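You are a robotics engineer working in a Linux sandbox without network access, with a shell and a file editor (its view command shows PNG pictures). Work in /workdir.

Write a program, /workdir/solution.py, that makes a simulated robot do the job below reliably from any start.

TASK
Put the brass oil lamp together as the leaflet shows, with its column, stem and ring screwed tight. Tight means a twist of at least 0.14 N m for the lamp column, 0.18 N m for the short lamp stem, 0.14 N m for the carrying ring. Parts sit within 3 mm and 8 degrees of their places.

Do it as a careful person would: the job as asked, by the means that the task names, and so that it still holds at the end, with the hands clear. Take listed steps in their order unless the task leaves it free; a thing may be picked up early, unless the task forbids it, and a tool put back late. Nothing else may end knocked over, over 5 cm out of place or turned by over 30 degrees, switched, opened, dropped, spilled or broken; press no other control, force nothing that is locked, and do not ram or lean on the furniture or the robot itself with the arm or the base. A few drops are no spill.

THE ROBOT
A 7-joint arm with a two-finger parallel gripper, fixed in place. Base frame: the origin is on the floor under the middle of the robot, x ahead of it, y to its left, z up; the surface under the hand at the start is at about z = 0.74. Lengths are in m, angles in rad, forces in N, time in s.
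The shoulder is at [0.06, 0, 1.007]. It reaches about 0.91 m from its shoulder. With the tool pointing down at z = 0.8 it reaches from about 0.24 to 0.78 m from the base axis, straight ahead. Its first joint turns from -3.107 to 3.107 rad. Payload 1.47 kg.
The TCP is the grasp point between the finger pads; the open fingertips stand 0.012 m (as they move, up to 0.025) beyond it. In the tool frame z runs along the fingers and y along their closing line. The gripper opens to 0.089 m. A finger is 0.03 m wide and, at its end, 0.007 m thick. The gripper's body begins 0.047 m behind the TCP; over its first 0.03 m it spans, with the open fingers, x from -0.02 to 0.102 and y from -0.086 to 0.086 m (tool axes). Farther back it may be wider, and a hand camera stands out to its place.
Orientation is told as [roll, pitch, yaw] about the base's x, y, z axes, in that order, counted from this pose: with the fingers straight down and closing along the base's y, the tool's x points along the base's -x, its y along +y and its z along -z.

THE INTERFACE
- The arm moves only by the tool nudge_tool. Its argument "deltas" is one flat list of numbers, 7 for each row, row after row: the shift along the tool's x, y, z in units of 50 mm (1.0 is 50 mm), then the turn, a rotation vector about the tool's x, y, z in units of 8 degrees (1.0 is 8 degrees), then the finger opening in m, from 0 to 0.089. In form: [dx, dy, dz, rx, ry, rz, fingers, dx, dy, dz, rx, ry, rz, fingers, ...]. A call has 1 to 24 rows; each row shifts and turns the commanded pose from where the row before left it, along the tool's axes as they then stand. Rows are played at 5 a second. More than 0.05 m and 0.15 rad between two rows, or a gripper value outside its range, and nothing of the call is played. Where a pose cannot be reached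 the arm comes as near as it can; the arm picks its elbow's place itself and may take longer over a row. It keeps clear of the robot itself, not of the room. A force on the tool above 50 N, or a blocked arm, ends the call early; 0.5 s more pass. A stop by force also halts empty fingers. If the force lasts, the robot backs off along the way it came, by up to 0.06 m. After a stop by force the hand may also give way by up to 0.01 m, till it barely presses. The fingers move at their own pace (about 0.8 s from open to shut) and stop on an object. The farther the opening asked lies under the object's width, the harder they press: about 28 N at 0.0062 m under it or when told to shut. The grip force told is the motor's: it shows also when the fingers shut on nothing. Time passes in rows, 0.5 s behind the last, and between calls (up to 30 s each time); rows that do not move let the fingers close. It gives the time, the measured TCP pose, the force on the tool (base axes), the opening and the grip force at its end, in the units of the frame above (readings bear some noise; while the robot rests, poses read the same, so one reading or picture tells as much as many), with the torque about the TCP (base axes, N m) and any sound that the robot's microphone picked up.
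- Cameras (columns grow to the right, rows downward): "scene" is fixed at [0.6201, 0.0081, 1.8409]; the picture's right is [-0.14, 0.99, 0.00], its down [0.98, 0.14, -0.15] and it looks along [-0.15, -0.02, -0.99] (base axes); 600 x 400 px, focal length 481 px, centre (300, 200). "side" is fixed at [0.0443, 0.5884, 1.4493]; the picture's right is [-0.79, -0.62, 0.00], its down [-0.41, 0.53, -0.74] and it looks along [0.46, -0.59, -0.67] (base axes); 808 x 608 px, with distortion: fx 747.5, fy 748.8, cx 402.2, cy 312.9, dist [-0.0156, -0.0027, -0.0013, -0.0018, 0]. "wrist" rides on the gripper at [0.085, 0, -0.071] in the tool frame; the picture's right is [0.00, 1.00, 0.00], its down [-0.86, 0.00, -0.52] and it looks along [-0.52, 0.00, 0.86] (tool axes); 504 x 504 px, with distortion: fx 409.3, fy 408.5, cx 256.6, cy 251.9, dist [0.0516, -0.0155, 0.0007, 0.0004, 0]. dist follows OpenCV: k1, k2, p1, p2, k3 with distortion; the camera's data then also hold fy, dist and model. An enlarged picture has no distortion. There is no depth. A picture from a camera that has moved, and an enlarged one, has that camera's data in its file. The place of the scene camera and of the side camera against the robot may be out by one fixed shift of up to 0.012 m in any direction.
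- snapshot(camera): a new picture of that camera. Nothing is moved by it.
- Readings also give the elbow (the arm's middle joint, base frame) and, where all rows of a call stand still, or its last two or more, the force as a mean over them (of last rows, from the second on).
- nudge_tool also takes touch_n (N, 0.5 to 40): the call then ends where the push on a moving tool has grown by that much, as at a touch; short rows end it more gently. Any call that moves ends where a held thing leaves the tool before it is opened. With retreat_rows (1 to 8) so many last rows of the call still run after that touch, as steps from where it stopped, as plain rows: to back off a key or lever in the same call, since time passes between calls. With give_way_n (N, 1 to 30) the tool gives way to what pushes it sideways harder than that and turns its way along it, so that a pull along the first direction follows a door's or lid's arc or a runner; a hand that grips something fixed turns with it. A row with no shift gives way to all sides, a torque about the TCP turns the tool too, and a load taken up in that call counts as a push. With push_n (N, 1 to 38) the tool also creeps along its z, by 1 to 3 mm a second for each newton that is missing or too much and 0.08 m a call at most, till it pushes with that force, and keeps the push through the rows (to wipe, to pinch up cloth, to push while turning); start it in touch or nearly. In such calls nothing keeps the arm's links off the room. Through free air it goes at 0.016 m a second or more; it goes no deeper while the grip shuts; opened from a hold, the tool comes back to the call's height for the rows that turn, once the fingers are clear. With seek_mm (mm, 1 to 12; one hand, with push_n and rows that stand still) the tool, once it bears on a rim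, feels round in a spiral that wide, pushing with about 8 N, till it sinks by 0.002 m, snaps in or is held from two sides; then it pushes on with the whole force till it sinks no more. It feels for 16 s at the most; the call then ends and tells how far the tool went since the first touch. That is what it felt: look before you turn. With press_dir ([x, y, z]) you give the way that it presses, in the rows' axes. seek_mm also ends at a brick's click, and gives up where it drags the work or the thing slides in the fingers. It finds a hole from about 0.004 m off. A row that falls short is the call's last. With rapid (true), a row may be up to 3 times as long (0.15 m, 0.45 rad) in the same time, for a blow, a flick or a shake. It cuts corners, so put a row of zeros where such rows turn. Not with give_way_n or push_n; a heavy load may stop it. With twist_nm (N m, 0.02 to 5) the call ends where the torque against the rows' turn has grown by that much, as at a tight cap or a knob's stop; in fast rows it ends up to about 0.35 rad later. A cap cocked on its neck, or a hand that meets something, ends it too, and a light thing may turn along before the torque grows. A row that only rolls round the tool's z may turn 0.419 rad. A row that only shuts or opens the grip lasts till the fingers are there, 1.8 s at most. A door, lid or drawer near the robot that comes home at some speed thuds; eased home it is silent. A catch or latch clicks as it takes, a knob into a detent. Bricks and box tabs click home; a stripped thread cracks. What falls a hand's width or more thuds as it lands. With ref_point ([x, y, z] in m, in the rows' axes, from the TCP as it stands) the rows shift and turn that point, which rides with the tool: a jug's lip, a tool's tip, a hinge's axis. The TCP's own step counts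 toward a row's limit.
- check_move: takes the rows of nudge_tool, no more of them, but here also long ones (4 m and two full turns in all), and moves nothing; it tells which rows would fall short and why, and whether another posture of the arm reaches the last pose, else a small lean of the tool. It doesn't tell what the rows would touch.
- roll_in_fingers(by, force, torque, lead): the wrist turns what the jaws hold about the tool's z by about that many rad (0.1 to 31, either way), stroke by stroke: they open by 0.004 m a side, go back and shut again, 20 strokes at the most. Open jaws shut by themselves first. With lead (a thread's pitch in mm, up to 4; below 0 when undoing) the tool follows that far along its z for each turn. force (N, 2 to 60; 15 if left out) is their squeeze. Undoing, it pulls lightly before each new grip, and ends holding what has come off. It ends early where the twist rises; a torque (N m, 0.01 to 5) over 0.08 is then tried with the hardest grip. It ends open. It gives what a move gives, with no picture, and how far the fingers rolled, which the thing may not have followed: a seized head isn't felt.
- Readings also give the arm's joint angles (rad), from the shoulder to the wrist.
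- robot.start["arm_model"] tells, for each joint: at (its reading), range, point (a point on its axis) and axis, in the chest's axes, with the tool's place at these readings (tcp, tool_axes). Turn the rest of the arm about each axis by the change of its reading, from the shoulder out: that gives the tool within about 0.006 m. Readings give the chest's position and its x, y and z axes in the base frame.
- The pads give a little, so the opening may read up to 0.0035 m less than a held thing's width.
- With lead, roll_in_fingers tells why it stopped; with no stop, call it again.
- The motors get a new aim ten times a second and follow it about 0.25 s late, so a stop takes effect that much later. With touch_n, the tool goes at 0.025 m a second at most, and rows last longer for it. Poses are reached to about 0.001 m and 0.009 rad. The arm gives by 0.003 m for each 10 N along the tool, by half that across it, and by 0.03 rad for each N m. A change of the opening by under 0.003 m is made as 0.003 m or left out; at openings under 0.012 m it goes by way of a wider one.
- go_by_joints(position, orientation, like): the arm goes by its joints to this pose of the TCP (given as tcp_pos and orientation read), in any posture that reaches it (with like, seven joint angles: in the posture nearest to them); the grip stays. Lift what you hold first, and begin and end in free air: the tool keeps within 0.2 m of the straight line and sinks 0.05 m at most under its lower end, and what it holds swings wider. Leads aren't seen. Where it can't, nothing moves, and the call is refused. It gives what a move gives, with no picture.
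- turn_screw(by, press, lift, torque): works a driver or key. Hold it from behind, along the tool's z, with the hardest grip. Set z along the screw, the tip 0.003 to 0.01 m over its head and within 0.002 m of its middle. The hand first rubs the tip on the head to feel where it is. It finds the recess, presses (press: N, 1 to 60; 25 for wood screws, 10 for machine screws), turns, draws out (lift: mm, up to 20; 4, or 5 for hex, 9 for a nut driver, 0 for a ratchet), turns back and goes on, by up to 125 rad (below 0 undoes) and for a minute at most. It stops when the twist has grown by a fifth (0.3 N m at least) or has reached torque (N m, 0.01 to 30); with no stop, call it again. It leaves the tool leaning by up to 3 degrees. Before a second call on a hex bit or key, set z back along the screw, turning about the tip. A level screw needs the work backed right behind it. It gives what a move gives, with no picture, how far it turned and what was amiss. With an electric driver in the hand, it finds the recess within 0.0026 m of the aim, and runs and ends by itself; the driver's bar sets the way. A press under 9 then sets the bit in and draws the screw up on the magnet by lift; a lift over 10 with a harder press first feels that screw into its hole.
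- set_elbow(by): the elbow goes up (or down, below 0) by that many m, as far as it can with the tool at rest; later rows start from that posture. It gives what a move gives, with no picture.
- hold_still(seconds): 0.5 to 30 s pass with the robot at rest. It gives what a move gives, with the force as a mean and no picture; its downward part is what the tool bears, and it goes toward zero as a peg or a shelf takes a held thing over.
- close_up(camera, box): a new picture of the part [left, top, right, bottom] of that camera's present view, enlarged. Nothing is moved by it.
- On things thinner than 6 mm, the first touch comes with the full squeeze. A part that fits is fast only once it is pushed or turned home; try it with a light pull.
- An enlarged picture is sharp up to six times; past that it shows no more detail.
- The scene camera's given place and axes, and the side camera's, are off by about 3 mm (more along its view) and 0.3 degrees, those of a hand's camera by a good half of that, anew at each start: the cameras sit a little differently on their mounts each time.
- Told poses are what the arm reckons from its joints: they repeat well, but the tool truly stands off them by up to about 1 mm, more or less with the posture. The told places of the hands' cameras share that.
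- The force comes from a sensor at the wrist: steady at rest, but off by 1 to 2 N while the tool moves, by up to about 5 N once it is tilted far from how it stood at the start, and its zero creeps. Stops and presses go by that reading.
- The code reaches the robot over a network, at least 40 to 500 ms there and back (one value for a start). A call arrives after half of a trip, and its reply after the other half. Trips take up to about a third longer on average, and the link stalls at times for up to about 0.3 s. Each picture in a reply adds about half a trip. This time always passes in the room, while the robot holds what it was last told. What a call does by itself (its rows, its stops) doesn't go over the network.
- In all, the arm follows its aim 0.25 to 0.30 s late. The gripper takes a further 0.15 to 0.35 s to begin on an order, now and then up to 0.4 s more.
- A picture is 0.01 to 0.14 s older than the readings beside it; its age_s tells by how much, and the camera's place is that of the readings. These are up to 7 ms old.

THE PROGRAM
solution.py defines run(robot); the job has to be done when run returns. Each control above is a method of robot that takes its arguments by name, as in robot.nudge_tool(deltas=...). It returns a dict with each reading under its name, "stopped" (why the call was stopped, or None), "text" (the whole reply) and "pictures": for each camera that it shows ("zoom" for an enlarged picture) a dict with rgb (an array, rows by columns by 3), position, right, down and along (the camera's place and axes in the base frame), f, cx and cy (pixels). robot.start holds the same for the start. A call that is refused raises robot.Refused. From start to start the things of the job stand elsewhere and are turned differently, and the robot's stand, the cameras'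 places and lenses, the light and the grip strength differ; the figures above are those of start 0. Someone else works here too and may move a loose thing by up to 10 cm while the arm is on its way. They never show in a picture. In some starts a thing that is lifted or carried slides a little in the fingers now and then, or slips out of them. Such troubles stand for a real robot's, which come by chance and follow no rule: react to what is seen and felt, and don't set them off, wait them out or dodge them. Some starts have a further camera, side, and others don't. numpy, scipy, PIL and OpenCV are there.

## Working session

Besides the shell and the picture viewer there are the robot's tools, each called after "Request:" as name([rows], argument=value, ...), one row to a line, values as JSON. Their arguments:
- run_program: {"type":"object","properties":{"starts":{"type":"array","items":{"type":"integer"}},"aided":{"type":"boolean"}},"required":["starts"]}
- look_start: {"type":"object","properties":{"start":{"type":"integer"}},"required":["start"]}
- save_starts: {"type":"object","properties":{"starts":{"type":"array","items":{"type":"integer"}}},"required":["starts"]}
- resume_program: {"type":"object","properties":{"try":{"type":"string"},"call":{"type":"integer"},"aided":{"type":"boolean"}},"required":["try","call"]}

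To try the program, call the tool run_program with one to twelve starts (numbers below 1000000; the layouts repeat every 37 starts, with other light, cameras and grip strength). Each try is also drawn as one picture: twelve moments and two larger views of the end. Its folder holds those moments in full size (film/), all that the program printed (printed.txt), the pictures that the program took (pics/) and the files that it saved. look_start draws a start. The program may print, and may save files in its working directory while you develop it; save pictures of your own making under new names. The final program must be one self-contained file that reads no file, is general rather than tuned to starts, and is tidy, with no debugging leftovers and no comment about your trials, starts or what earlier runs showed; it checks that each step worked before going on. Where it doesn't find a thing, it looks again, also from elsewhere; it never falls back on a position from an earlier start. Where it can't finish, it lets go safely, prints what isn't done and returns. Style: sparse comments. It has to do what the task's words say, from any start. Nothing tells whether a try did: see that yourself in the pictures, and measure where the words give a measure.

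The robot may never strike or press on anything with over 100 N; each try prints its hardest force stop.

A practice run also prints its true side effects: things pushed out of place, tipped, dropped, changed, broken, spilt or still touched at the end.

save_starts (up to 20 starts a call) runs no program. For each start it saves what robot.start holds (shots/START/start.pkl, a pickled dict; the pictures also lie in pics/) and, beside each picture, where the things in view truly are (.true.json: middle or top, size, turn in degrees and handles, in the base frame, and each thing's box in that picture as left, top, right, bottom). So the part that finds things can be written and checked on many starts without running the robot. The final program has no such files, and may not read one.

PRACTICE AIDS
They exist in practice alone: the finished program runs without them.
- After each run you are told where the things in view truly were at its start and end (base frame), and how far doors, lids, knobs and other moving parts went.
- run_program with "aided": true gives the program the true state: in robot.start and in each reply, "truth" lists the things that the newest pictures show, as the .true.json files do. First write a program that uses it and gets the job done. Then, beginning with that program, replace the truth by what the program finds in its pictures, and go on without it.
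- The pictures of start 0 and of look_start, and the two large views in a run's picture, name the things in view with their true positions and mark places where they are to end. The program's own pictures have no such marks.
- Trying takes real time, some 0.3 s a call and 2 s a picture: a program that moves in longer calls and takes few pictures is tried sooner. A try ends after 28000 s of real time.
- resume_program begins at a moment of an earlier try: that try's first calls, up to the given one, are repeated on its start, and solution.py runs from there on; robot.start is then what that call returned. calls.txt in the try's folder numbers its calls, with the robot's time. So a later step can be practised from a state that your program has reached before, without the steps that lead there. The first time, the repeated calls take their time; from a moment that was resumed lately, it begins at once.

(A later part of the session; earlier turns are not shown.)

View /workdir/runs/087_start417/film.png

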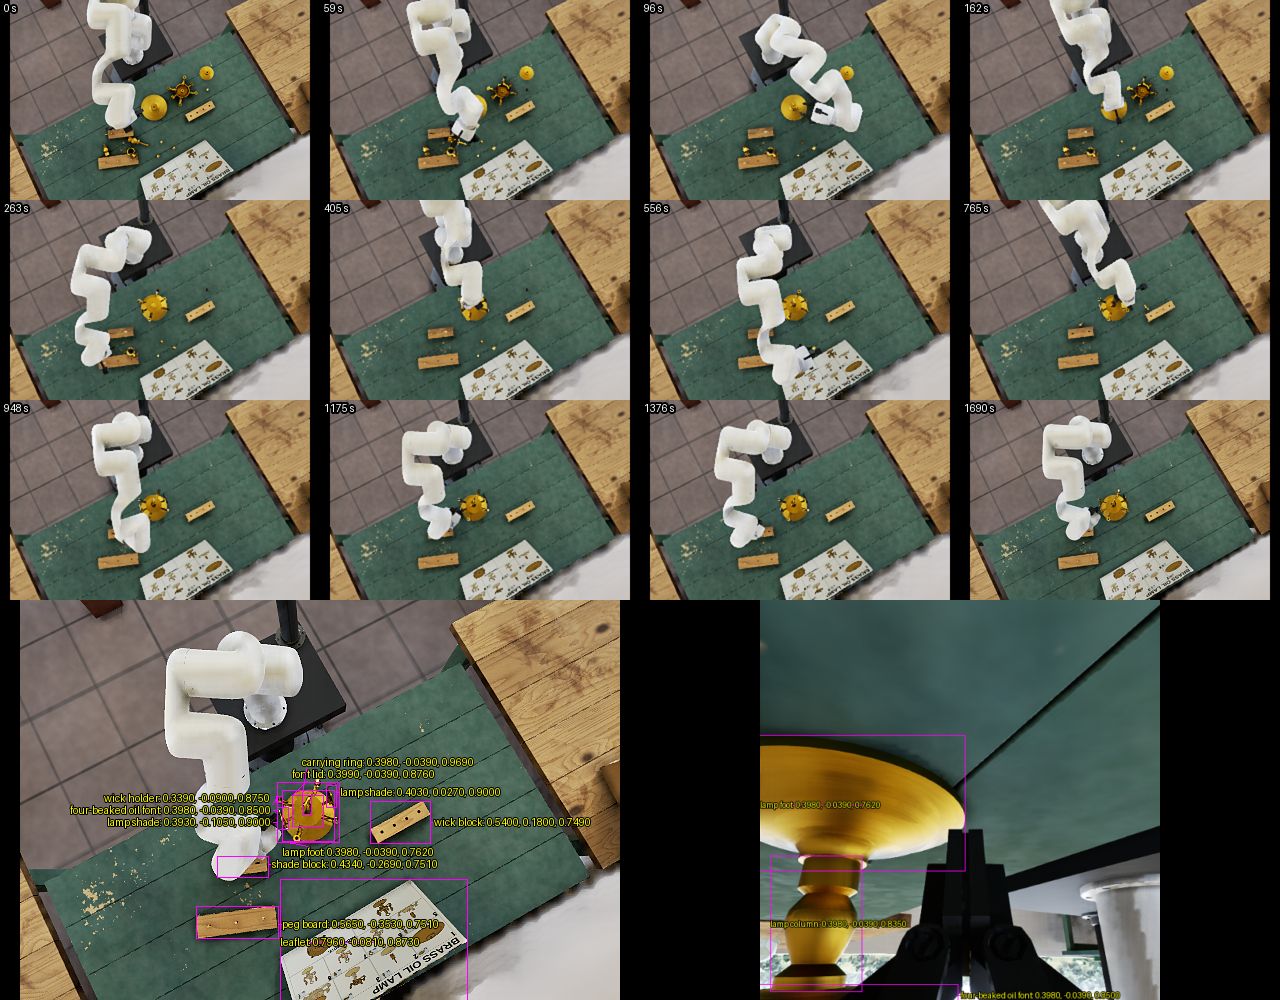

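```bash
cd /workdir; wc -l src/*.py; cat runs/087_start417/printed.txt | tail -40; ls runs/087_start417 runs/087_start417/dbg | head -80
```

```text
   353 src/a_geom.py
   172 src/b_vision.py
   153 src/c_find.py
   383 src/d_arm.py
   179 src/e_plan.py
   940 src/f_job.py
  2180 total
The column is tight at 0.24 N m.
The stem is tight at 0.38 N m.
The ring is tight at 0.48 N m.
Setback: the wick holder does not sit in its place.
Setback: the wick holder cannot be taken where it lies.
Setback: the wick holder does not sit in its place.
Setback: the wick holder cannot be taken where it lies.
Setback: the wick holder cannot be made out.
Setback: the wick holder cannot be taken where it lies.
Setback: the wick holder cannot be made out.
Setback: the wick holder cannot be taken where it lies.
Setback: the wick holder cannot be made out.
Setback: the wick holder cannot be taken where it lies.
Setback: the wick holder cannot be made out.
Setback: the wick holder cannot be taken where it lies.
Not done: wick holder; the wick holder cannot be taken where it lies.
runs/087_start417:
calls.txt
dbg
film
film.png
pics
printed.txt
solution.py
state_0.pkl
state_1009.pkl
state_102.pkl
state_1022.pkl
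state_1030.pkl
state_113.pkl
state_127.pkl
state_130.pkl
state_141.pkl
state_156.pkl
state_159.pkl
state_170.pkl
state_184.pkl
state_220.pkl
state_223.pkl
state_234.pkl
state_249.pkl
state_304.pkl
state_307.pkl
state_318.pkl
state_330.pkl
state_335.pkl
state_34.pkl
state_346.pkl
state_358.pkl
state_363.pkl
state_37.pkl
state_374.pkl
state_389.pkl
state_400.pkl
state_411.pkl
state_426.pkl
state_431.pkl
state_434.pkl
state_437.pkl
state_448.pkl
state_462.pkl
state_465.pkl
state_477.pkl
state_48.pkl
state_493.pkl
state_496.pkl
state_507.pkl
state_528.pkl
state_531.pkl
state_537.pkl
state_543.pkl
state_549.pkl
state_572.pkl
state_585.pkl
state_588.pkl
state_604.pkl
state_607.pkl
state_610.pkl
state_613.pkl
state_616.pkl
state_624.pkl
state_627.pkl
state_63.pkl
state_649.pkl
state_652.pkl
state_676.pkl
state_689.pkl
state_692.pkl
state_714.pkl
state_717.pkl
state_734.pkl
state_742.pkl
state_745.pkl
state_767.pkl
state_780.pkl
state_793.pkl
```

```bash
cd /workdir; cat src/d_arm.py
```

```text
# ---------------------------------------------------------------- kinematics and clearance

# Balls round the arm: the joint they are measured from, the two joint axes they lie along, and how far (mm).
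BALL = 0.05
LINK_BALLS = [(3, [3, 2], [(-50, 0), (0, 0), (40, 0), (30, -50), (0, -100)]),
              (3, [3, 4], [(-50, 50), (-40, 100), (-20, 150)]),
              (4, [3, 4], [(-35, -290), (0, -250), (0, -210), (0, -170)]),
              (4, [5, 4], [(0, -130), (0, -85), (0, -45), (-35, -90), (-45, -50), (-45, -5), (-10, 0), (22, 0)]),
              (6, [5, 6], [(5, -55), (8, -90)])]


class Chain:
    """The arm's kinematics, for many postures at once."""

    def __init__(self, start):
        model, chest = start['arm_model'], np.array(start['chest position'])
        self.rest, self.pivots, self.axes = np.array(model['at']), chest + model['point'], unit(model['axis'])
        self.low, self.high = (np.array(model['range']) + [0.12, -0.12]).T
        self.tool = pose(Rotation.from_matrix(np.transpose(model['tool_axes'])).as_matrix(), chest + model['tcp'])
        self.cross = np.array([np.cross(np.eye(3), axis) for axis in self.axes])
        self.shoulder = self.pivots[0]

    def forward(self, Q):
        Q = np.atleast_2d(Q) - self.rest
        R, t = np.eye(3), np.zeros((len(Q), 3))
        axes, pivots = np.empty((2, len(Q), 7, 3))
        for i, K in enumerate(self.cross):
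            axes[:, i], pivots[:, i] = R @ self.axes[i], R @ self.pivots[i] + t
            R = R @ (np.eye(3) + np.sin(Q[:, i, None, None]) * K + (1 - np.cos(Q[:, i, None, None])) * (K @ K))
            t = pivots[:, i] - R @ self.pivots[i]
        T = np.tile(np.eye(4), (len(Q), 1, 1))
        T[:, :3, :3], T[:, :3, 3] = R @ self.tool[:3, :3], R @ self.tool[:3, 3] + t
        return T, axes, pivots

    def solve(self, goals, Q, steps=30):
        """Postures near Q for these poses, and which of them get there."""
        goals, Q = np.asarray(goals), np.array(Q, float)
        error, live = np.ones(len(Q)), np.arange(len(Q))
        for _ in range(steps):
            T, axes, pivots = self.forward(Q[live])
            miss = np.c_[goals[live, :3, 3] - T[:, :3, 3],
                         0.3 * rotvec(goals[live, :3, :3] @ T[:, :3, :3].transpose(0, 2, 1))]
            error[live] = np.linalg.norm(miss, axis=1)
            free = np.where((Q[live] <= self.low) | (Q[live] >= self.high), 0.2, 1.0)
            J = np.concatenate([np.cross(axes, T[:, None, :3, 3] - pivots), 0.3 * axes], 2) * free[..., None]
            d = (J @ np.linalg.solve(J.transpose(0, 2, 1) @ J + 4e-4 * np.eye(6), miss[..., None]))[..., 0] * free
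            Q[live] = np.clip(Q[live] + d / np.maximum(1, abs(d).max(1, keepdims=True) / 0.45), self.low, self.high)
            live = live[error[live] > 0.3 * MM]
            if not len(live):
                break
        return Q, error < 1.0 * MM

    def strain(self, Q):
        stretched, folded = np.maximum(1.0 - Q[:, 3], 0), np.maximum(Q[:, 3] - 2.55, 0)
        limits = np.maximum(0.3 - np.minimum(Q - self.low, self.high - Q), 0).sum(1)
        bent_back = 1 - ramp(Q[:, 5], 0, 0.45)
        return 0.7 * abs(Q[:, 2]) + 0.25 * abs(Q[:, 4]) + 4 * stretched + 3 * folded + 4 * limits + bent_back

    def near_enough(self, goals):
        out = goals[:, :3, 3] - 0.247 * goals[:, :3, 2] - self.shoulder
        along = (out * goals[:, :3, 2]).sum(1)
        return np.hypot(along, np.sqrt(np.maximum((out * out).sum(1) - along ** 2, 0)) - 0.076) < 0.645

    def postures(self, goals):
        """The easiest posture for each pose and its cost, which is infinite out of reach."""
        goals = np.asarray(goals)
        best, cost = np.zeros((len(goals), 7)), np.full(len(goals), np.inf)
        near = np.flatnonzero(self.near_enough(goals))
        if len(near):
            seeds = np.array([(0, 0.3, 0, 1.8, q5, q6, 0) for q5, q6 in ((0, 1.2), (1.3, 1.2), (-1.3, 1.2), (0, -0.6))])
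            wanted, Q = np.repeat(goals[near], len(seeds), 0), np.tile(seeds, (len(near), 1))
            Q[:, 0] = heading((wanted[:, :3, 3] - 0.2 * wanted[:, :3, 2] - self.shoulder).T)
            gap = self.forward(Q)[0][:, :3, :3].transpose(0, 2, 1) @ wanted[:, :3, :3]
            Q[:, 6] = np.arctan2(gap[:, 1, 0] - gap[:, 0, 1], gap[:, 0, 0] + gap[:, 1, 1])
            Q, reached = self.solve(wanted, Q)
            costs = np.where(reached & (Q[:, 3] > 0.55), self.strain(Q), np.inf).reshape(len(near), -1)
            best[near] = Q.reshape(len(near), -1, 7)[np.arange(len(near)), costs.argmin(1)]
            cost[near] = costs.min(1)
        return best, cost

    def links(self, Q):
        """Centres of the balls that cover the arm from the elbow to the wrist."""
        _, axes, pivots = self.forward(Q)
        balls = [pivots[:, at, None] + np.multiply(offsets, MM) @ axes[:, ways] for at, ways, offsets in LINK_BALLS]
        return np.concatenate(balls, 1)


def post(x, y, radius, top):
    return np.array([(x + radius * np.cos(a), y + radius * np.sin(a), z)
                     for a in circle(16) for z in np.arange(TABLE, top, 0.025)])


STAND = np.r_[post(0.06, 0, 0.08, 1.09), post(-0.10, 0.17, 0.028, 1.5)]


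class Obstacles:
    """The table, the robot's own stand, these things, and the wall behind the leaflet."""

    def __init__(self, things):
        self.points = np.vstack([STAND] + [thing.points for thing in things])
        self.columns, self.tree = self.points.T.copy(), cKDTree(self.points)
        self.walls = [(t.T[:3, 0], max(0.88, t.T[:3, 0] @ t.T[:3, 3] + 0.17)) for t in things if t.kind == 'leaflet']

    def room_gap(self, points):
        return min([points[:, 2].min() - TABLE] + [far - (points @ back).max() for back, far in self.walls])

    def hand_gap(self, T, boxes, limit=0.01):
        corners = apply(T, box_corners(boxes).reshape(-1, 3))
        inside = (self.columns > corners.min(0)[:, None] - limit) & (self.columns < corners.max(0)[:, None] + limit)
        near = apply(inverse(T), self.points[inside[0] & inside[1] & inside[2]])
        corners[:32, 2] += 2.2 * MM  # the fingers may come that much nearer to the table
        return min(self.room_gap(corners), box_distance(boxes, near, limit))

    def gap(self, points, limit=0.02):
        return min(limit, self.room_gap(points), self.tree.query(points, distance_upper_bound=limit)[0].min())

    def arm_gap(self, links):
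        return self.gap(links.reshape(-1, 3), 0.15) - BALL


# ---------------------------------------------------------------- moving

OPEN = 0.089
ROOMY = 0.03
HAND_CAMERA = np.array([0.085, 0, -0.071])
SWIVELS = np.outer([-1.4, -0.7, 0.7, 1.4], [-0.6, 0, 1, 0, -0.5, 0, 0])


def tool_pose(reply):
    return pose(Rotation.from_euler('xyz', reply['orientation']).as_matrix(), reply['tcp_pos']) @ DOWN


def camera_pose(shot):
    return frame(shot['along'], np.asarray(shot['right']), shot['position'])


class Arm:
    def __init__(self, robot, things):
        self.robot, self.things, self.cameras = robot, things, robot.start['pictures']
        self.reply, self.T = robot.start, tool_pose(robot.start)
        self.chain = Chain(robot.start)
        self.opening = min(self.width, OPEN)
        self.held, self.hold, self.held_width = None, None, 0.0
        told = camera_pose(self.cameras['wrist'])
        self.mount = pose((inverse(self.T) @ told)[:3, :3], HAND_CAMERA)
        self.offsets = [told[:3, 3] - apply(self.T, HAND_CAMERA)]
        self.lens = np.eye(4)
        self.shunned = []

    @property
    def q(self):
        return np.array(self.reply['joint angles'])

    @property
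    def width(self):
        return self.reply['grip_width']

    def note(self, reply):
        self.reply, self.T = reply, tool_pose(reply)
        if reply['stopped']: trace('stopped:', reply['stopped'][:90], reply['ft_force'], reply['wrist_torque'])  #DBG
        if 'sound' in reply['text'] or 'heard' in reply['text']: trace('SOUND', reply['text'][-400:])  #DBG
        if self.held:
            self.held.T = self.T @ self.hold
            if self.width < self.held_width - 6 * MM or 'left the' in (reply['stopped'] or ''):
                trace('DROP', reply['text'])  #DBG
                kind = self.held.kind
                self.things.remove(self.held)
                self.held = None
                raise Setback(f'the {kind} slipped out of the fingers')
        return reply['stopped']

    def obstacles(self, *left_out):
        return Obstacles([t for t in self.things if t is not self.held and t not in left_out])

    def play(self, rows, **options):
        """Plays rows (shift in m, turn in rad); gives why they were stopped, if they were."""
        rows = [[*np.divide(row[:3], 0.05), *np.divide(row[3:], 8 * DEG), self.opening] for row in rows]
        for part in np.array_split(np.array(rows), (len(rows) + 23) // 24):
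            stopped = self.note(self.robot.nudge_tool(deltas=part.ravel().tolist(), **options))
            if stopped:
                return stopped
        return None

    def move(self, goal, step=0.02, rest=1, **options):
        start = self.T
        way, spin = goal[:3, 3] - start[:3, 3], rotvec(inverse(start) @ goal)
        n = int(max(np.linalg.norm(way) / step, np.linalg.norm(spin) / 0.1)) + 1
        rows = [np.r_[way @ (start @ turn(spin * i / n))[:3, :3], spin] / n for i in range(n)]
        return self.play(rows + [np.zeros(6)] * rest, **options)

    def slide(self, way, **options):
        return self.move(shift(way) @ self.T, **options)

    def fingers(self, opening):
        self.opening = float(np.clip(opening, 0, OPEN))
        self.play([np.zeros(6)] * 2)

    def spread(self, opening):
        """Sets the empty fingers to this opening, unless they would come near something here."""
        if opening < self.width or self.obstacles().hand_gap(self.T, hand_boxes(opening)) > 8 * MM:
            self.fingers(opening)

    def gaps(self, Q, obstacles):
        """Yields the tool's place and the least clearance in each posture."""
        boxes = hand_boxes(self.width)
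        load = apply(self.hold, self.held.shape.points[::3]) if self.held else None
        for T, links in zip(self.chain.forward(Q)[0], self.chain.links(Q)):
            gap = min(obstacles.hand_gap(T, boxes, ROOMY), obstacles.arm_gap(links))
            yield T[:3, 3], gap if load is None else min(gap, obstacles.gap(apply(T, load), ROOMY))

    def stages(self, a, b):
        coarse = self.chain.forward(np.linspace(a, b, 12))[0] @ np.array([[0, 0, 0.06, 1], [0.11, 0, -0.08, 1]]).T
        return np.linspace(a, b, int(np.linalg.norm(np.diff(coarse, axis=0), axis=1).sum(0).max() / 0.015) + 2)

    def route(self, goal):
        """Postures that lead to the goal: straight, over the top, or by a random search from both ends."""
        obstacles, start, lift = self.obstacles(), self.q, -np.eye(7)[1]
        ends = list(self.gaps([start, goal], obstacles))

        def needed(place, room):
            return min(room, *(least - 2 * MM + 5 * room * np.linalg.norm(place - end) for end, least in ends))

        def free(*stops, room=ROOMY):
            return all(gap >= needed(place, room)
                       for a, b in zip(stops, stops[1:]) for place, gap in self.gaps(self.stages(a, b), obstacles))

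        routes = [[]]
        for height in (0.12, 0.25, 0.45, 0.7):
            routes += [[(start + goal) / 2 + height * lift], [start + height * lift, goal + height * lift]]
        for vias in routes:
            if free(start, *vias, goal):
                return [*vias, goal]
        trees, rng = ([[start]], [[goal]]), np.random.default_rng(len(self.shunned))
        for i in range(1500):
            grown, other, room = trees[i % 2], trees[1 - i % 2], ROOMY * (1 - i / 2500)
            path = grown[int(len(grown) * rng.random() ** 2)]
            step = rng.normal(0, 1, 7) * [1, 1, 0.3, 1.5, 1, 1.5, 1.5] + lift
            q = np.clip(path[-1] + step * rng.choice([0.07, 0.15, 0.3]), self.chain.low, self.chain.high)
            if len(path) < 4 and q[3] > 0.6 and free(path[-1], q, room=room):
                grown.append(path + [q])
                for branch in sorted(other, key=lambda branch: abs(branch[-1] - q).sum() + 0.5 * len(branch))[:2]:
                    if free(q, branch[-1], room=room):
                        stops = grown[-1] + branch[::-1]
                        return stops[::-1 if i % 2 else 1][1:]
        raise Setback('there is no free way for the arm')

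    def swing(self, q, T=None, splits=2):
        """Goes by the joints, in stretches so short that the tool keeps near a straight line."""
        path = self.chain.forward(np.linspace(self.q, q, 15))[0][:, :3, 3]
        bow = np.linalg.norm(path - np.linspace(path[0], path[-1], 15), axis=1).max()
        if bow < 0.15 and path[:, 2].min() > min(path[0, 2], path[-1, 2]) - 0.035:
            goal = self.chain.forward(q)[0][0] if T is None else T
            angles = Rotation.from_matrix((goal @ DOWN)[:3, :3]).as_euler('xyz')
            try:
                reply = self.robot.go_by_joints(position=goal[:3, 3].tolist(), orientation=angles.tolist(),
                                                like=q.tolist())
                if self.note(reply):
                    raise Setback(f'the arm was stopped on its way: {reply["stopped"]}')
                if abs(self.q - q).max() > 0.3: trace('NOTE posture', self.q, q)  #DBG
                return
            except self.robot.Refused as refusal:
                trace('NOTE refused', self.q, q, splits)  #DBG
                if not splits:
                    raise Setback(f'the arm refused a move: {refusal}')
                splits -= 1
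        self.swing((self.q + q) / 2, None, splits)
        self.swing(q, T, splits)

    def travel(self, q, T=None):
        self.shunned.append(q)
        for via in self.route(q)[:-1]:
            self.swing(via)
        self.swing(q, T)
        self.shunned.pop()

    def reachable(self, goals, costs, obstacles, margin=0.02, batch=120):
        """Yields cost, index and posture of the poses that the arm reaches with its links clear, the cheapest first."""
        goals, costs = np.asarray(goals), np.asarray(costs, float)
        order = [i for i in np.argsort(costs, kind='stable') if np.isfinite(costs[i])]
        order = np.array(order, int)[self.chain.near_enough(goals[order])]
        waiting = []

        def queue(chosen, Q, strain, swivelled):
            total = costs[chosen] + strain + 0.08 * abs(Q - self.q).sum(1)
            total += sum(1.5 * (abs(Q - q)[:, :6].max(1) < 0.4) for q in self.shunned)
            waiting.extend((*entry, swivelled) for entry in zip(total, chosen, Q) if np.isfinite(entry[0]))
            waiting.sort(key=lambda entry: entry[0])

        for first in range(0, len(order), batch):
            chosen = order[first:first + batch]
            queue(chosen, *self.chain.postures(goals[chosen]), False)
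            bound = costs[order[first + batch]] + 0.6 if first + batch < len(order) else np.inf
            while waiting and waiting[0][0] <= bound:
                cost, i, q, swivelled = waiting.pop(0)
                gap = obstacles.arm_gap(self.chain.links(q))
                if gap >= margin:
                    yield cost, i, q
                elif gap > -0.03 and not swivelled:
                    Q, reached = self.chain.solve([goals[i]] * len(SWIVELS), q + SWIVELS)
                    queue([i] * len(Q), Q, np.where(reached, self.chain.strain(Q) + 0.8, np.inf), True)

    def follows(self, q, goals, obstacles):
        """Whether the arm gets to all these poses from about this posture, with its links clear."""
        Q, reached = self.chain.solve(goals, [q] * len(goals), 15)
        return (reached.all() and Q[:, 3].min() > 0.5 and abs(Q - q).max() < 0.9
                and obstacles.arm_gap(self.chain.links(Q)) > 0.012)

    def go_near(self, q, T):
        """Travels to a pose, in a posture like this one."""
        Q, reached = self.chain.solve([T], [q])
        if not reached[0]:
            raise Setback('a pose is out of reach')
        self.travel(Q[0], T)

    def go_to_one(self, goals, costs, margin=0.025, test=None):
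        """Travels to the best of these poses that is free."""
        obstacles, tries = self.obstacles(), 0
        for _, i, q in self.reachable(goals, costs, obstacles, margin):
            if next(self.gaps([q], obstacles))[1] >= margin and (test is None or test(goals[i], q)):
                try:
                    self.travel(q, goals[i])
                    return i
                except Setback:
                    tries += 1
                    if tries > 4:
                        raise
        raise Setback('no free pose in reach')

    def shoot(self, camera, box):
        shot = self.robot.close_up(camera=camera, box=[int(v) for v in box])['pictures']['zoom']
        return Picture(shot['rgb'], camera_pose(shot), shot['f'], shot['cx'], shot['cy'])

    def picture(self, point=None, radius=None):
        """A picture from the hand, enlarged to this radius round the point."""
        camera = self.cameras['wrist']
        size = min(camera['rgb'].shape[:2])
        corner, side = np.zeros(2), size
        if point is not None:
            v = apply(inverse(self.T @ self.mount), point)
            side = int(np.clip(2 * camera['f'] * radius / max(v[2], 0.05), size / 5, size))
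            middle = [camera['cx'], camera['cy']] + camera['f'] * v[:2] / max(v[2], 0.05)
            corner = np.clip(middle - side / 2, 0, size - side).astype(int)
        pic = self.shoot('wrist', [*corner, *(corner + side)])
        self.offsets.append(pic.eye - apply(self.T, HAND_CAMERA))
        told = shift(-np.median(self.offsets, axis=0)) @ pic.C
        pic.C, self.T = told @ self.lens, told @ inverse(self.mount)
        pic.tool = self.T  #DBG
        if self.held:
            self.held.T, pic.cluttered = self.T @ self.hold, True
        boxes = hand_boxes(self.width + 1.5 * MM * bool(self.held))
        pic.blank(box_corners(boxes[:8]), self.T, int(0.008 * pic.f) + 1)
        return pic

    def scene_pictures(self):
        """The scene camera's view in four enlarged parts, with the arm left blank."""
        h, w = self.cameras['scene']['rgb'].shape[:2]
        pics = [self.shoot('scene', np.r_[corner, corner + 1] * [w, h, w, h] / 2) for corner in BOX_CORNERS[:4, 1:]]
        for pic in pics:
            blank_arm(pic, self.chain, self.q, self.T)
        return pics

    def look(self, point, distance, sights=(-Z,), test=None):
        """Brings the hand's camera to look at a point, as nearly along one of these directions as it can."""
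        goals, costs = [], []
        directions = [-Z] + [slanted(a, b) for a in np.array([15, 30, 45, 60]) * DEG for b in circle(12)]
        for direction, roll, nearer in itertools.product(directions, circle(12), (1.0, 0.8)):
            eye = frame(direction, level(roll), point - direction * distance * nearer)
            goals.append(eye @ inverse(self.mount))
            costs.append(2.5 * np.arccos(np.clip(np.max(sights @ direction), -1, 1)) + 3 * (1 - nearer))
        try:
            self.go_to_one(goals, costs, test=test)
        except Setback:
            self.go_to_one(goals, costs, margin=0.015)


def blank_arm(pic, chain, q, T):
    pivots = chain.forward(q)[2][0]
    joints = [pivots[0] - 0.27 * Z, pivots[0], pivots[2], pivots[3], pivots[4], apply(T, -0.25 * Z)]
    ball = unit([v for v in itertools.product((-1, 0, 1), repeat=3) if any(v)])
    pic.blank([np.r_[a + r * ball, b + r * ball] for a, b, r in zip(joints, joints[1:], (0.08, 0.1, 0.1, 0.11, 0.08))])
    pic.blank(box_corners(hand_boxes(OPEN) + [-0.012, 0.012]), T)
```

```bash
cd /workdir; cat src/e_plan.py
```

```text
# ---------------------------------------------------------------- choosing grasps

# For each part: the middle of a grip (its y is the closing line), its width, its number of turns about z, its price.
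SIDEWAYS = turn(90 * DEG * X)
GRIPS = {
    'foot': [(shift(29 * MM * Z), 36, 24, 0)],
    'column': [(shift(32 * MM * Z), 35, 36, 0)],
    'font': [(shift(28 * MM * Z), 80, 2, 0), (shift(31.5 * MM * Z), 17, 24, 0.3)],
    'lid': [(shift(17 * MM * Z), 24, 24, 0)],
    'stem': [(shift(26 * MM * Z), 27, 36, 0), (shift(31 * MM * Z) @ SIDEWAYS, 62, 2, 2)],
    'ring': [(shift(42 * MM * Z) @ SIDEWAYS @ turn(90 * DEG * Z), 47.5, 2, 0),
             (shift(42 * MM * Z) @ SIDEWAYS, 47.5, 12, 2), (shift(33 * MM * Z) @ SIDEWAYS, 66, 2, 2),
             (shift(7.5 * MM * Z), 21.8, 24, 2.5)],
    'wick holder': [(shift(20.5 * MM * Z), 15, 24, 0)],
    'shade': [(shift(78 * MM * Z) @ turn(90 * DEG * Z), 56, 2, 0), (shift(82 * MM * Z), 2, 2, 3)],
    'flat shade': [(shift(57 * MM * Z) @ turn(90 * DEG * Z), 54.3, 2, 0)],
}
SPARE_GRIPS = {
    'column': [(shift(7.5 * MM * Z), 29.6, 36, 1), (shift(72 * MM * Z), 7.6, 36, 4)],
    'stem': [(shift(7.5 * MM * Z), 24.7, 36, 1)],
}
# Where on the pad the middle of the grip lies: across it, and behind the tip.
PAD_PLACES = [*itertools.product((0, -4, 4, -8, 8, -11, 11), (3.5, 5, 6.5, 8, 11, 14)),
              (-12.5, 2.5), (12.5, 2.5), (-14, 1), (14, 1)]
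PAD_PLACES = sorted(((x * MM, d * MM, 8 / min(d, 15 - abs(x)) - 0.7) for x, d in PAD_PLACES),
                    key=lambda place: place[2] + 20 * abs(place[0]))
BACK_OFF = 0.05


class Grasp:
    """G is the tool's pose in the part's frame, pad the grip's place on the pads, and q the arm's posture."""

    def __init__(self, G, width, opening, pad, q):
        self.G, self.width, self.opening, self.pad, self.q = G, width, opening, pad, q
        self.shut, self.open = hand_boxes(width), hand_boxes(opening)

    def suits(self, thing):
        points = apply(inverse(self.G), thing.shape.points)
        checks = [(self.shut[:4], 0, -0.4), (self.shut[4:], 0, 1.5)] + [(self.open, d, 2) for d in (0, 0.012, 0.025)]
        return all(box_distance(boxes, points + back * Z, 3 * MM) > least * MM for boxes, back, least in checks)

    def gap(self, T, obstacles, enough):
        """The clearance of the hand as it shuts at T, and on its way there or back."""
        gap = obstacles.hand_gap(T, self.shut)
        for back in (0, 0.012, 0.03, BACK_OFF):
            if gap >= enough:
                gap = min(gap, obstacles.hand_gap(T @ shift(-back * Z), self.open))
        return gap


def tightness(gap):
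    return 150 * max(0.007 - gap, 0)


def lean(T):
    return np.arccos(np.clip(-T[..., 2, 2], -1, 1))


def blocked(T, width, obstacles):
    """Whether the hand meets something at a grip with its middle at T, wherever that lies on the pads."""
    core = hand_boxes(width) + np.outer([14 * MM, 0, 6.5 * MM], [1, -1])
    core = core[core[:, 0, 0] < core[:, 0, 1]]
    return obstacles.hand_gap(T @ shift((7.5 * MM - fingertip(width)) * Z), core) < 2.5 * MM


def grasps(arm, thing, obstacles, thorough=False):
    """Yields the ways to take a thing, the easiest first: cost, and grasps that differ only on the pads.

    A thorough search goes in finer steps, leans the hand farther, and uses spare grips and the corners of the pads.
    """
    pad_places = [place for place in PAD_PLACES if place[1] > 3 * MM or thorough or thing.flat]
    grips = GRIPS['flat shade' if thing.flat else thing.kind] + thorough * SPARE_GRIPS.get(thing.kind, [])
    fine, most_lean, most_tilt = (3, 75 * DEG, 0.7) if thorough else (1, 63 * DEG, 0.45)
    ways = []
    for middle, width, spins, price in grips:
        for spin, pitch in itertools.product(circle(spins * fine if spins > 2 else spins), circle(36 * fine)):
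            G = middle @ turn(spin * Z) @ turn(pitch * Y) @ DOWN
            T = thing.T @ G
            if lean(T) < most_lean and abs(T[2, 1]) < most_tilt:
                ways.append((G, width * MM, price + 0.6 * lean(T) + 4 * abs(T[2, 1])))
                if price > 1 and 0.04 < abs(T[2, 1]) < 0.2:
                    lower_pad = apply(T, -np.sign(T[2, 1]) * width / 2 * MM * Y)
                    levelled = about(lower_pad, swung(T[:3, 1], unit(T[:3, 1] * [1, 1, 0]))) @ T
                    ways.append((inverse(thing.T) @ levelled, width * MM, ways[-1][2] + 0.2))
    if not ways:
        return
    goals = [thing.T @ G @ shift(-0.02 * Z) for G, _, _ in ways]
    for cost, i, q in arm.reachable(goals, [way[2] for way in ways], obstacles):
        G, width, _ = ways[i]
        if blocked(thing.T @ G, width, obstacles):
            continue
        found = []
        for (x, depth, price), spare in itertools.product(pad_places, (0.015, 0.008)):
            if len(found) > 7 or (found and found[-1][1].pad == (x, depth)):
                continue
            shifted = G @ shift((-x, 0, depth - fingertip(width)))
            room = apply(thing.T @ shifted, box_corners(hand_boxes(width)[:2]))[..., 2].min() - TABLE
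            if room < (0.3 if thing.flat else 1.0) * MM:
                continue
            grasp = Grasp(shifted, width, min(width + spare, OPEN), (x, depth), q)
            gap = grasp.gap(thing.T @ grasp.G, obstacles, 2.5 * MM)
            if gap >= 2.5 * MM and grasp.suits(thing):
                found.append((price + tightness(gap + 2 * MM) + 40 * (0.015 - spare), grasp))
        if found:
            yield cost, found


def grasp_cost(arm, thing, obstacles):
    return min([cost + min(price for price, _ in choices)
                for cost, choices in itertools.islice(grasps(arm, thing, obstacles), 6)], default=np.inf)


class Seat:
    """Where a part is let go (T); how far above that it first meets what takes it, and how far it may fall."""

    def __init__(self, T, entry, fall=0.0, price=0.0):
        self.T, self.entry, self.fall, self.price = T, entry, fall, price
        self.q = None

    def above(self, height):
        return shift(height * Z) @ self.T


HOVER = 0.012
STANDOFF = 0.04


def best_placing(arm, choices, seats, obstacles, limit=np.inf, least=1.5 * MM):
    """The cheapest way to bring the thing to one of the seats with one of these grasps: cost, grasp, seat."""
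    goals = np.array([seat.above(seat.entry) @ choices[0][1].G for seat in seats])
    prices = np.where(lean(goals) < 100 * DEG, [seat.price for seat in seats] + 0.5 * lean(goals), np.inf)
    best = (limit, None, None)
    for cost, i, q in arm.reachable(goals, prices, obstacles, 0.02 + seats[0].entry / 2):
        seat = seats[i]
        if cost + min(price for price, _ in choices) >= best[0]:
            break
        for price, grasp in choices:
            if cost + price >= best[0]:
                continue
            low = seat.above(seat.fall) @ grasp.G
            gap = grasp.gap(low, obstacles, least)
            for height in np.arange(0.012, seat.entry + STANDOFF, 0.012):
                if gap >= least:
                    gap = min(gap, obstacles.hand_gap(shift(height * Z) @ low, grasp.shut))
            ends = [low, seat.above(seat.entry + STANDOFF) @ grasp.G, low @ shift(-BACK_OFF * Z)]
            if gap >= least and cost + price + tightness(gap) < best[0] and arm.follows(q, ends, obstacles):
                best = (cost + price + tightness(gap), grasp, seat)
                seat.q = q
    return best


def plan(arm, thing, seats, tried=(), thorough=False):
    """A grasp that brings the thing to one of the seats, or None. Grasps like those tried before cost more."""
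    obstacles = arm.obstacles(thing)
    best, weighed, rivals = (np.inf, None, None), {}, 0
    for cost, choices in itertools.islice(grasps(arm, thing, obstacles, thorough), 150 if seats else 0):
        if cost + 0.8 > best[0] or rivals > (60 if thorough else 12):
            break
        rivals += best[1] is not None
        first = choices[0][1]
        T = thing.T @ first.G
        cost += sum(1.5 * (np.linalg.norm(rotvec(inverse(T) @ old)) < 0.3) for old in tried)
        if not arm.follows(first.q, [T, T @ shift(-BACK_OFF * Z), shift(0.04 * Z) @ T], obstacles):
            continue
        fresh = []
        for price, grasp in choices:
            key = (grasp.opening, grasp.pad, *np.round(grasp.G[2 if thing.kind in ROUND else slice(3)], 3).ravel())
            if cost + price < weighed.get(key, np.inf):
                weighed[key] = cost + price
                fresh.append((price, grasp))
        if fresh:
            price, grasp, seat = best_placing(arm, fresh, seats, obstacles, best[0] - cost)
            if grasp:
                best = (cost + price, grasp, seat)
    trace('plan', thing.kind, best[0], rivals)  #DBG
    if best[1]: best[1].seat = best[2]  #DBG
    return best[1]
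```

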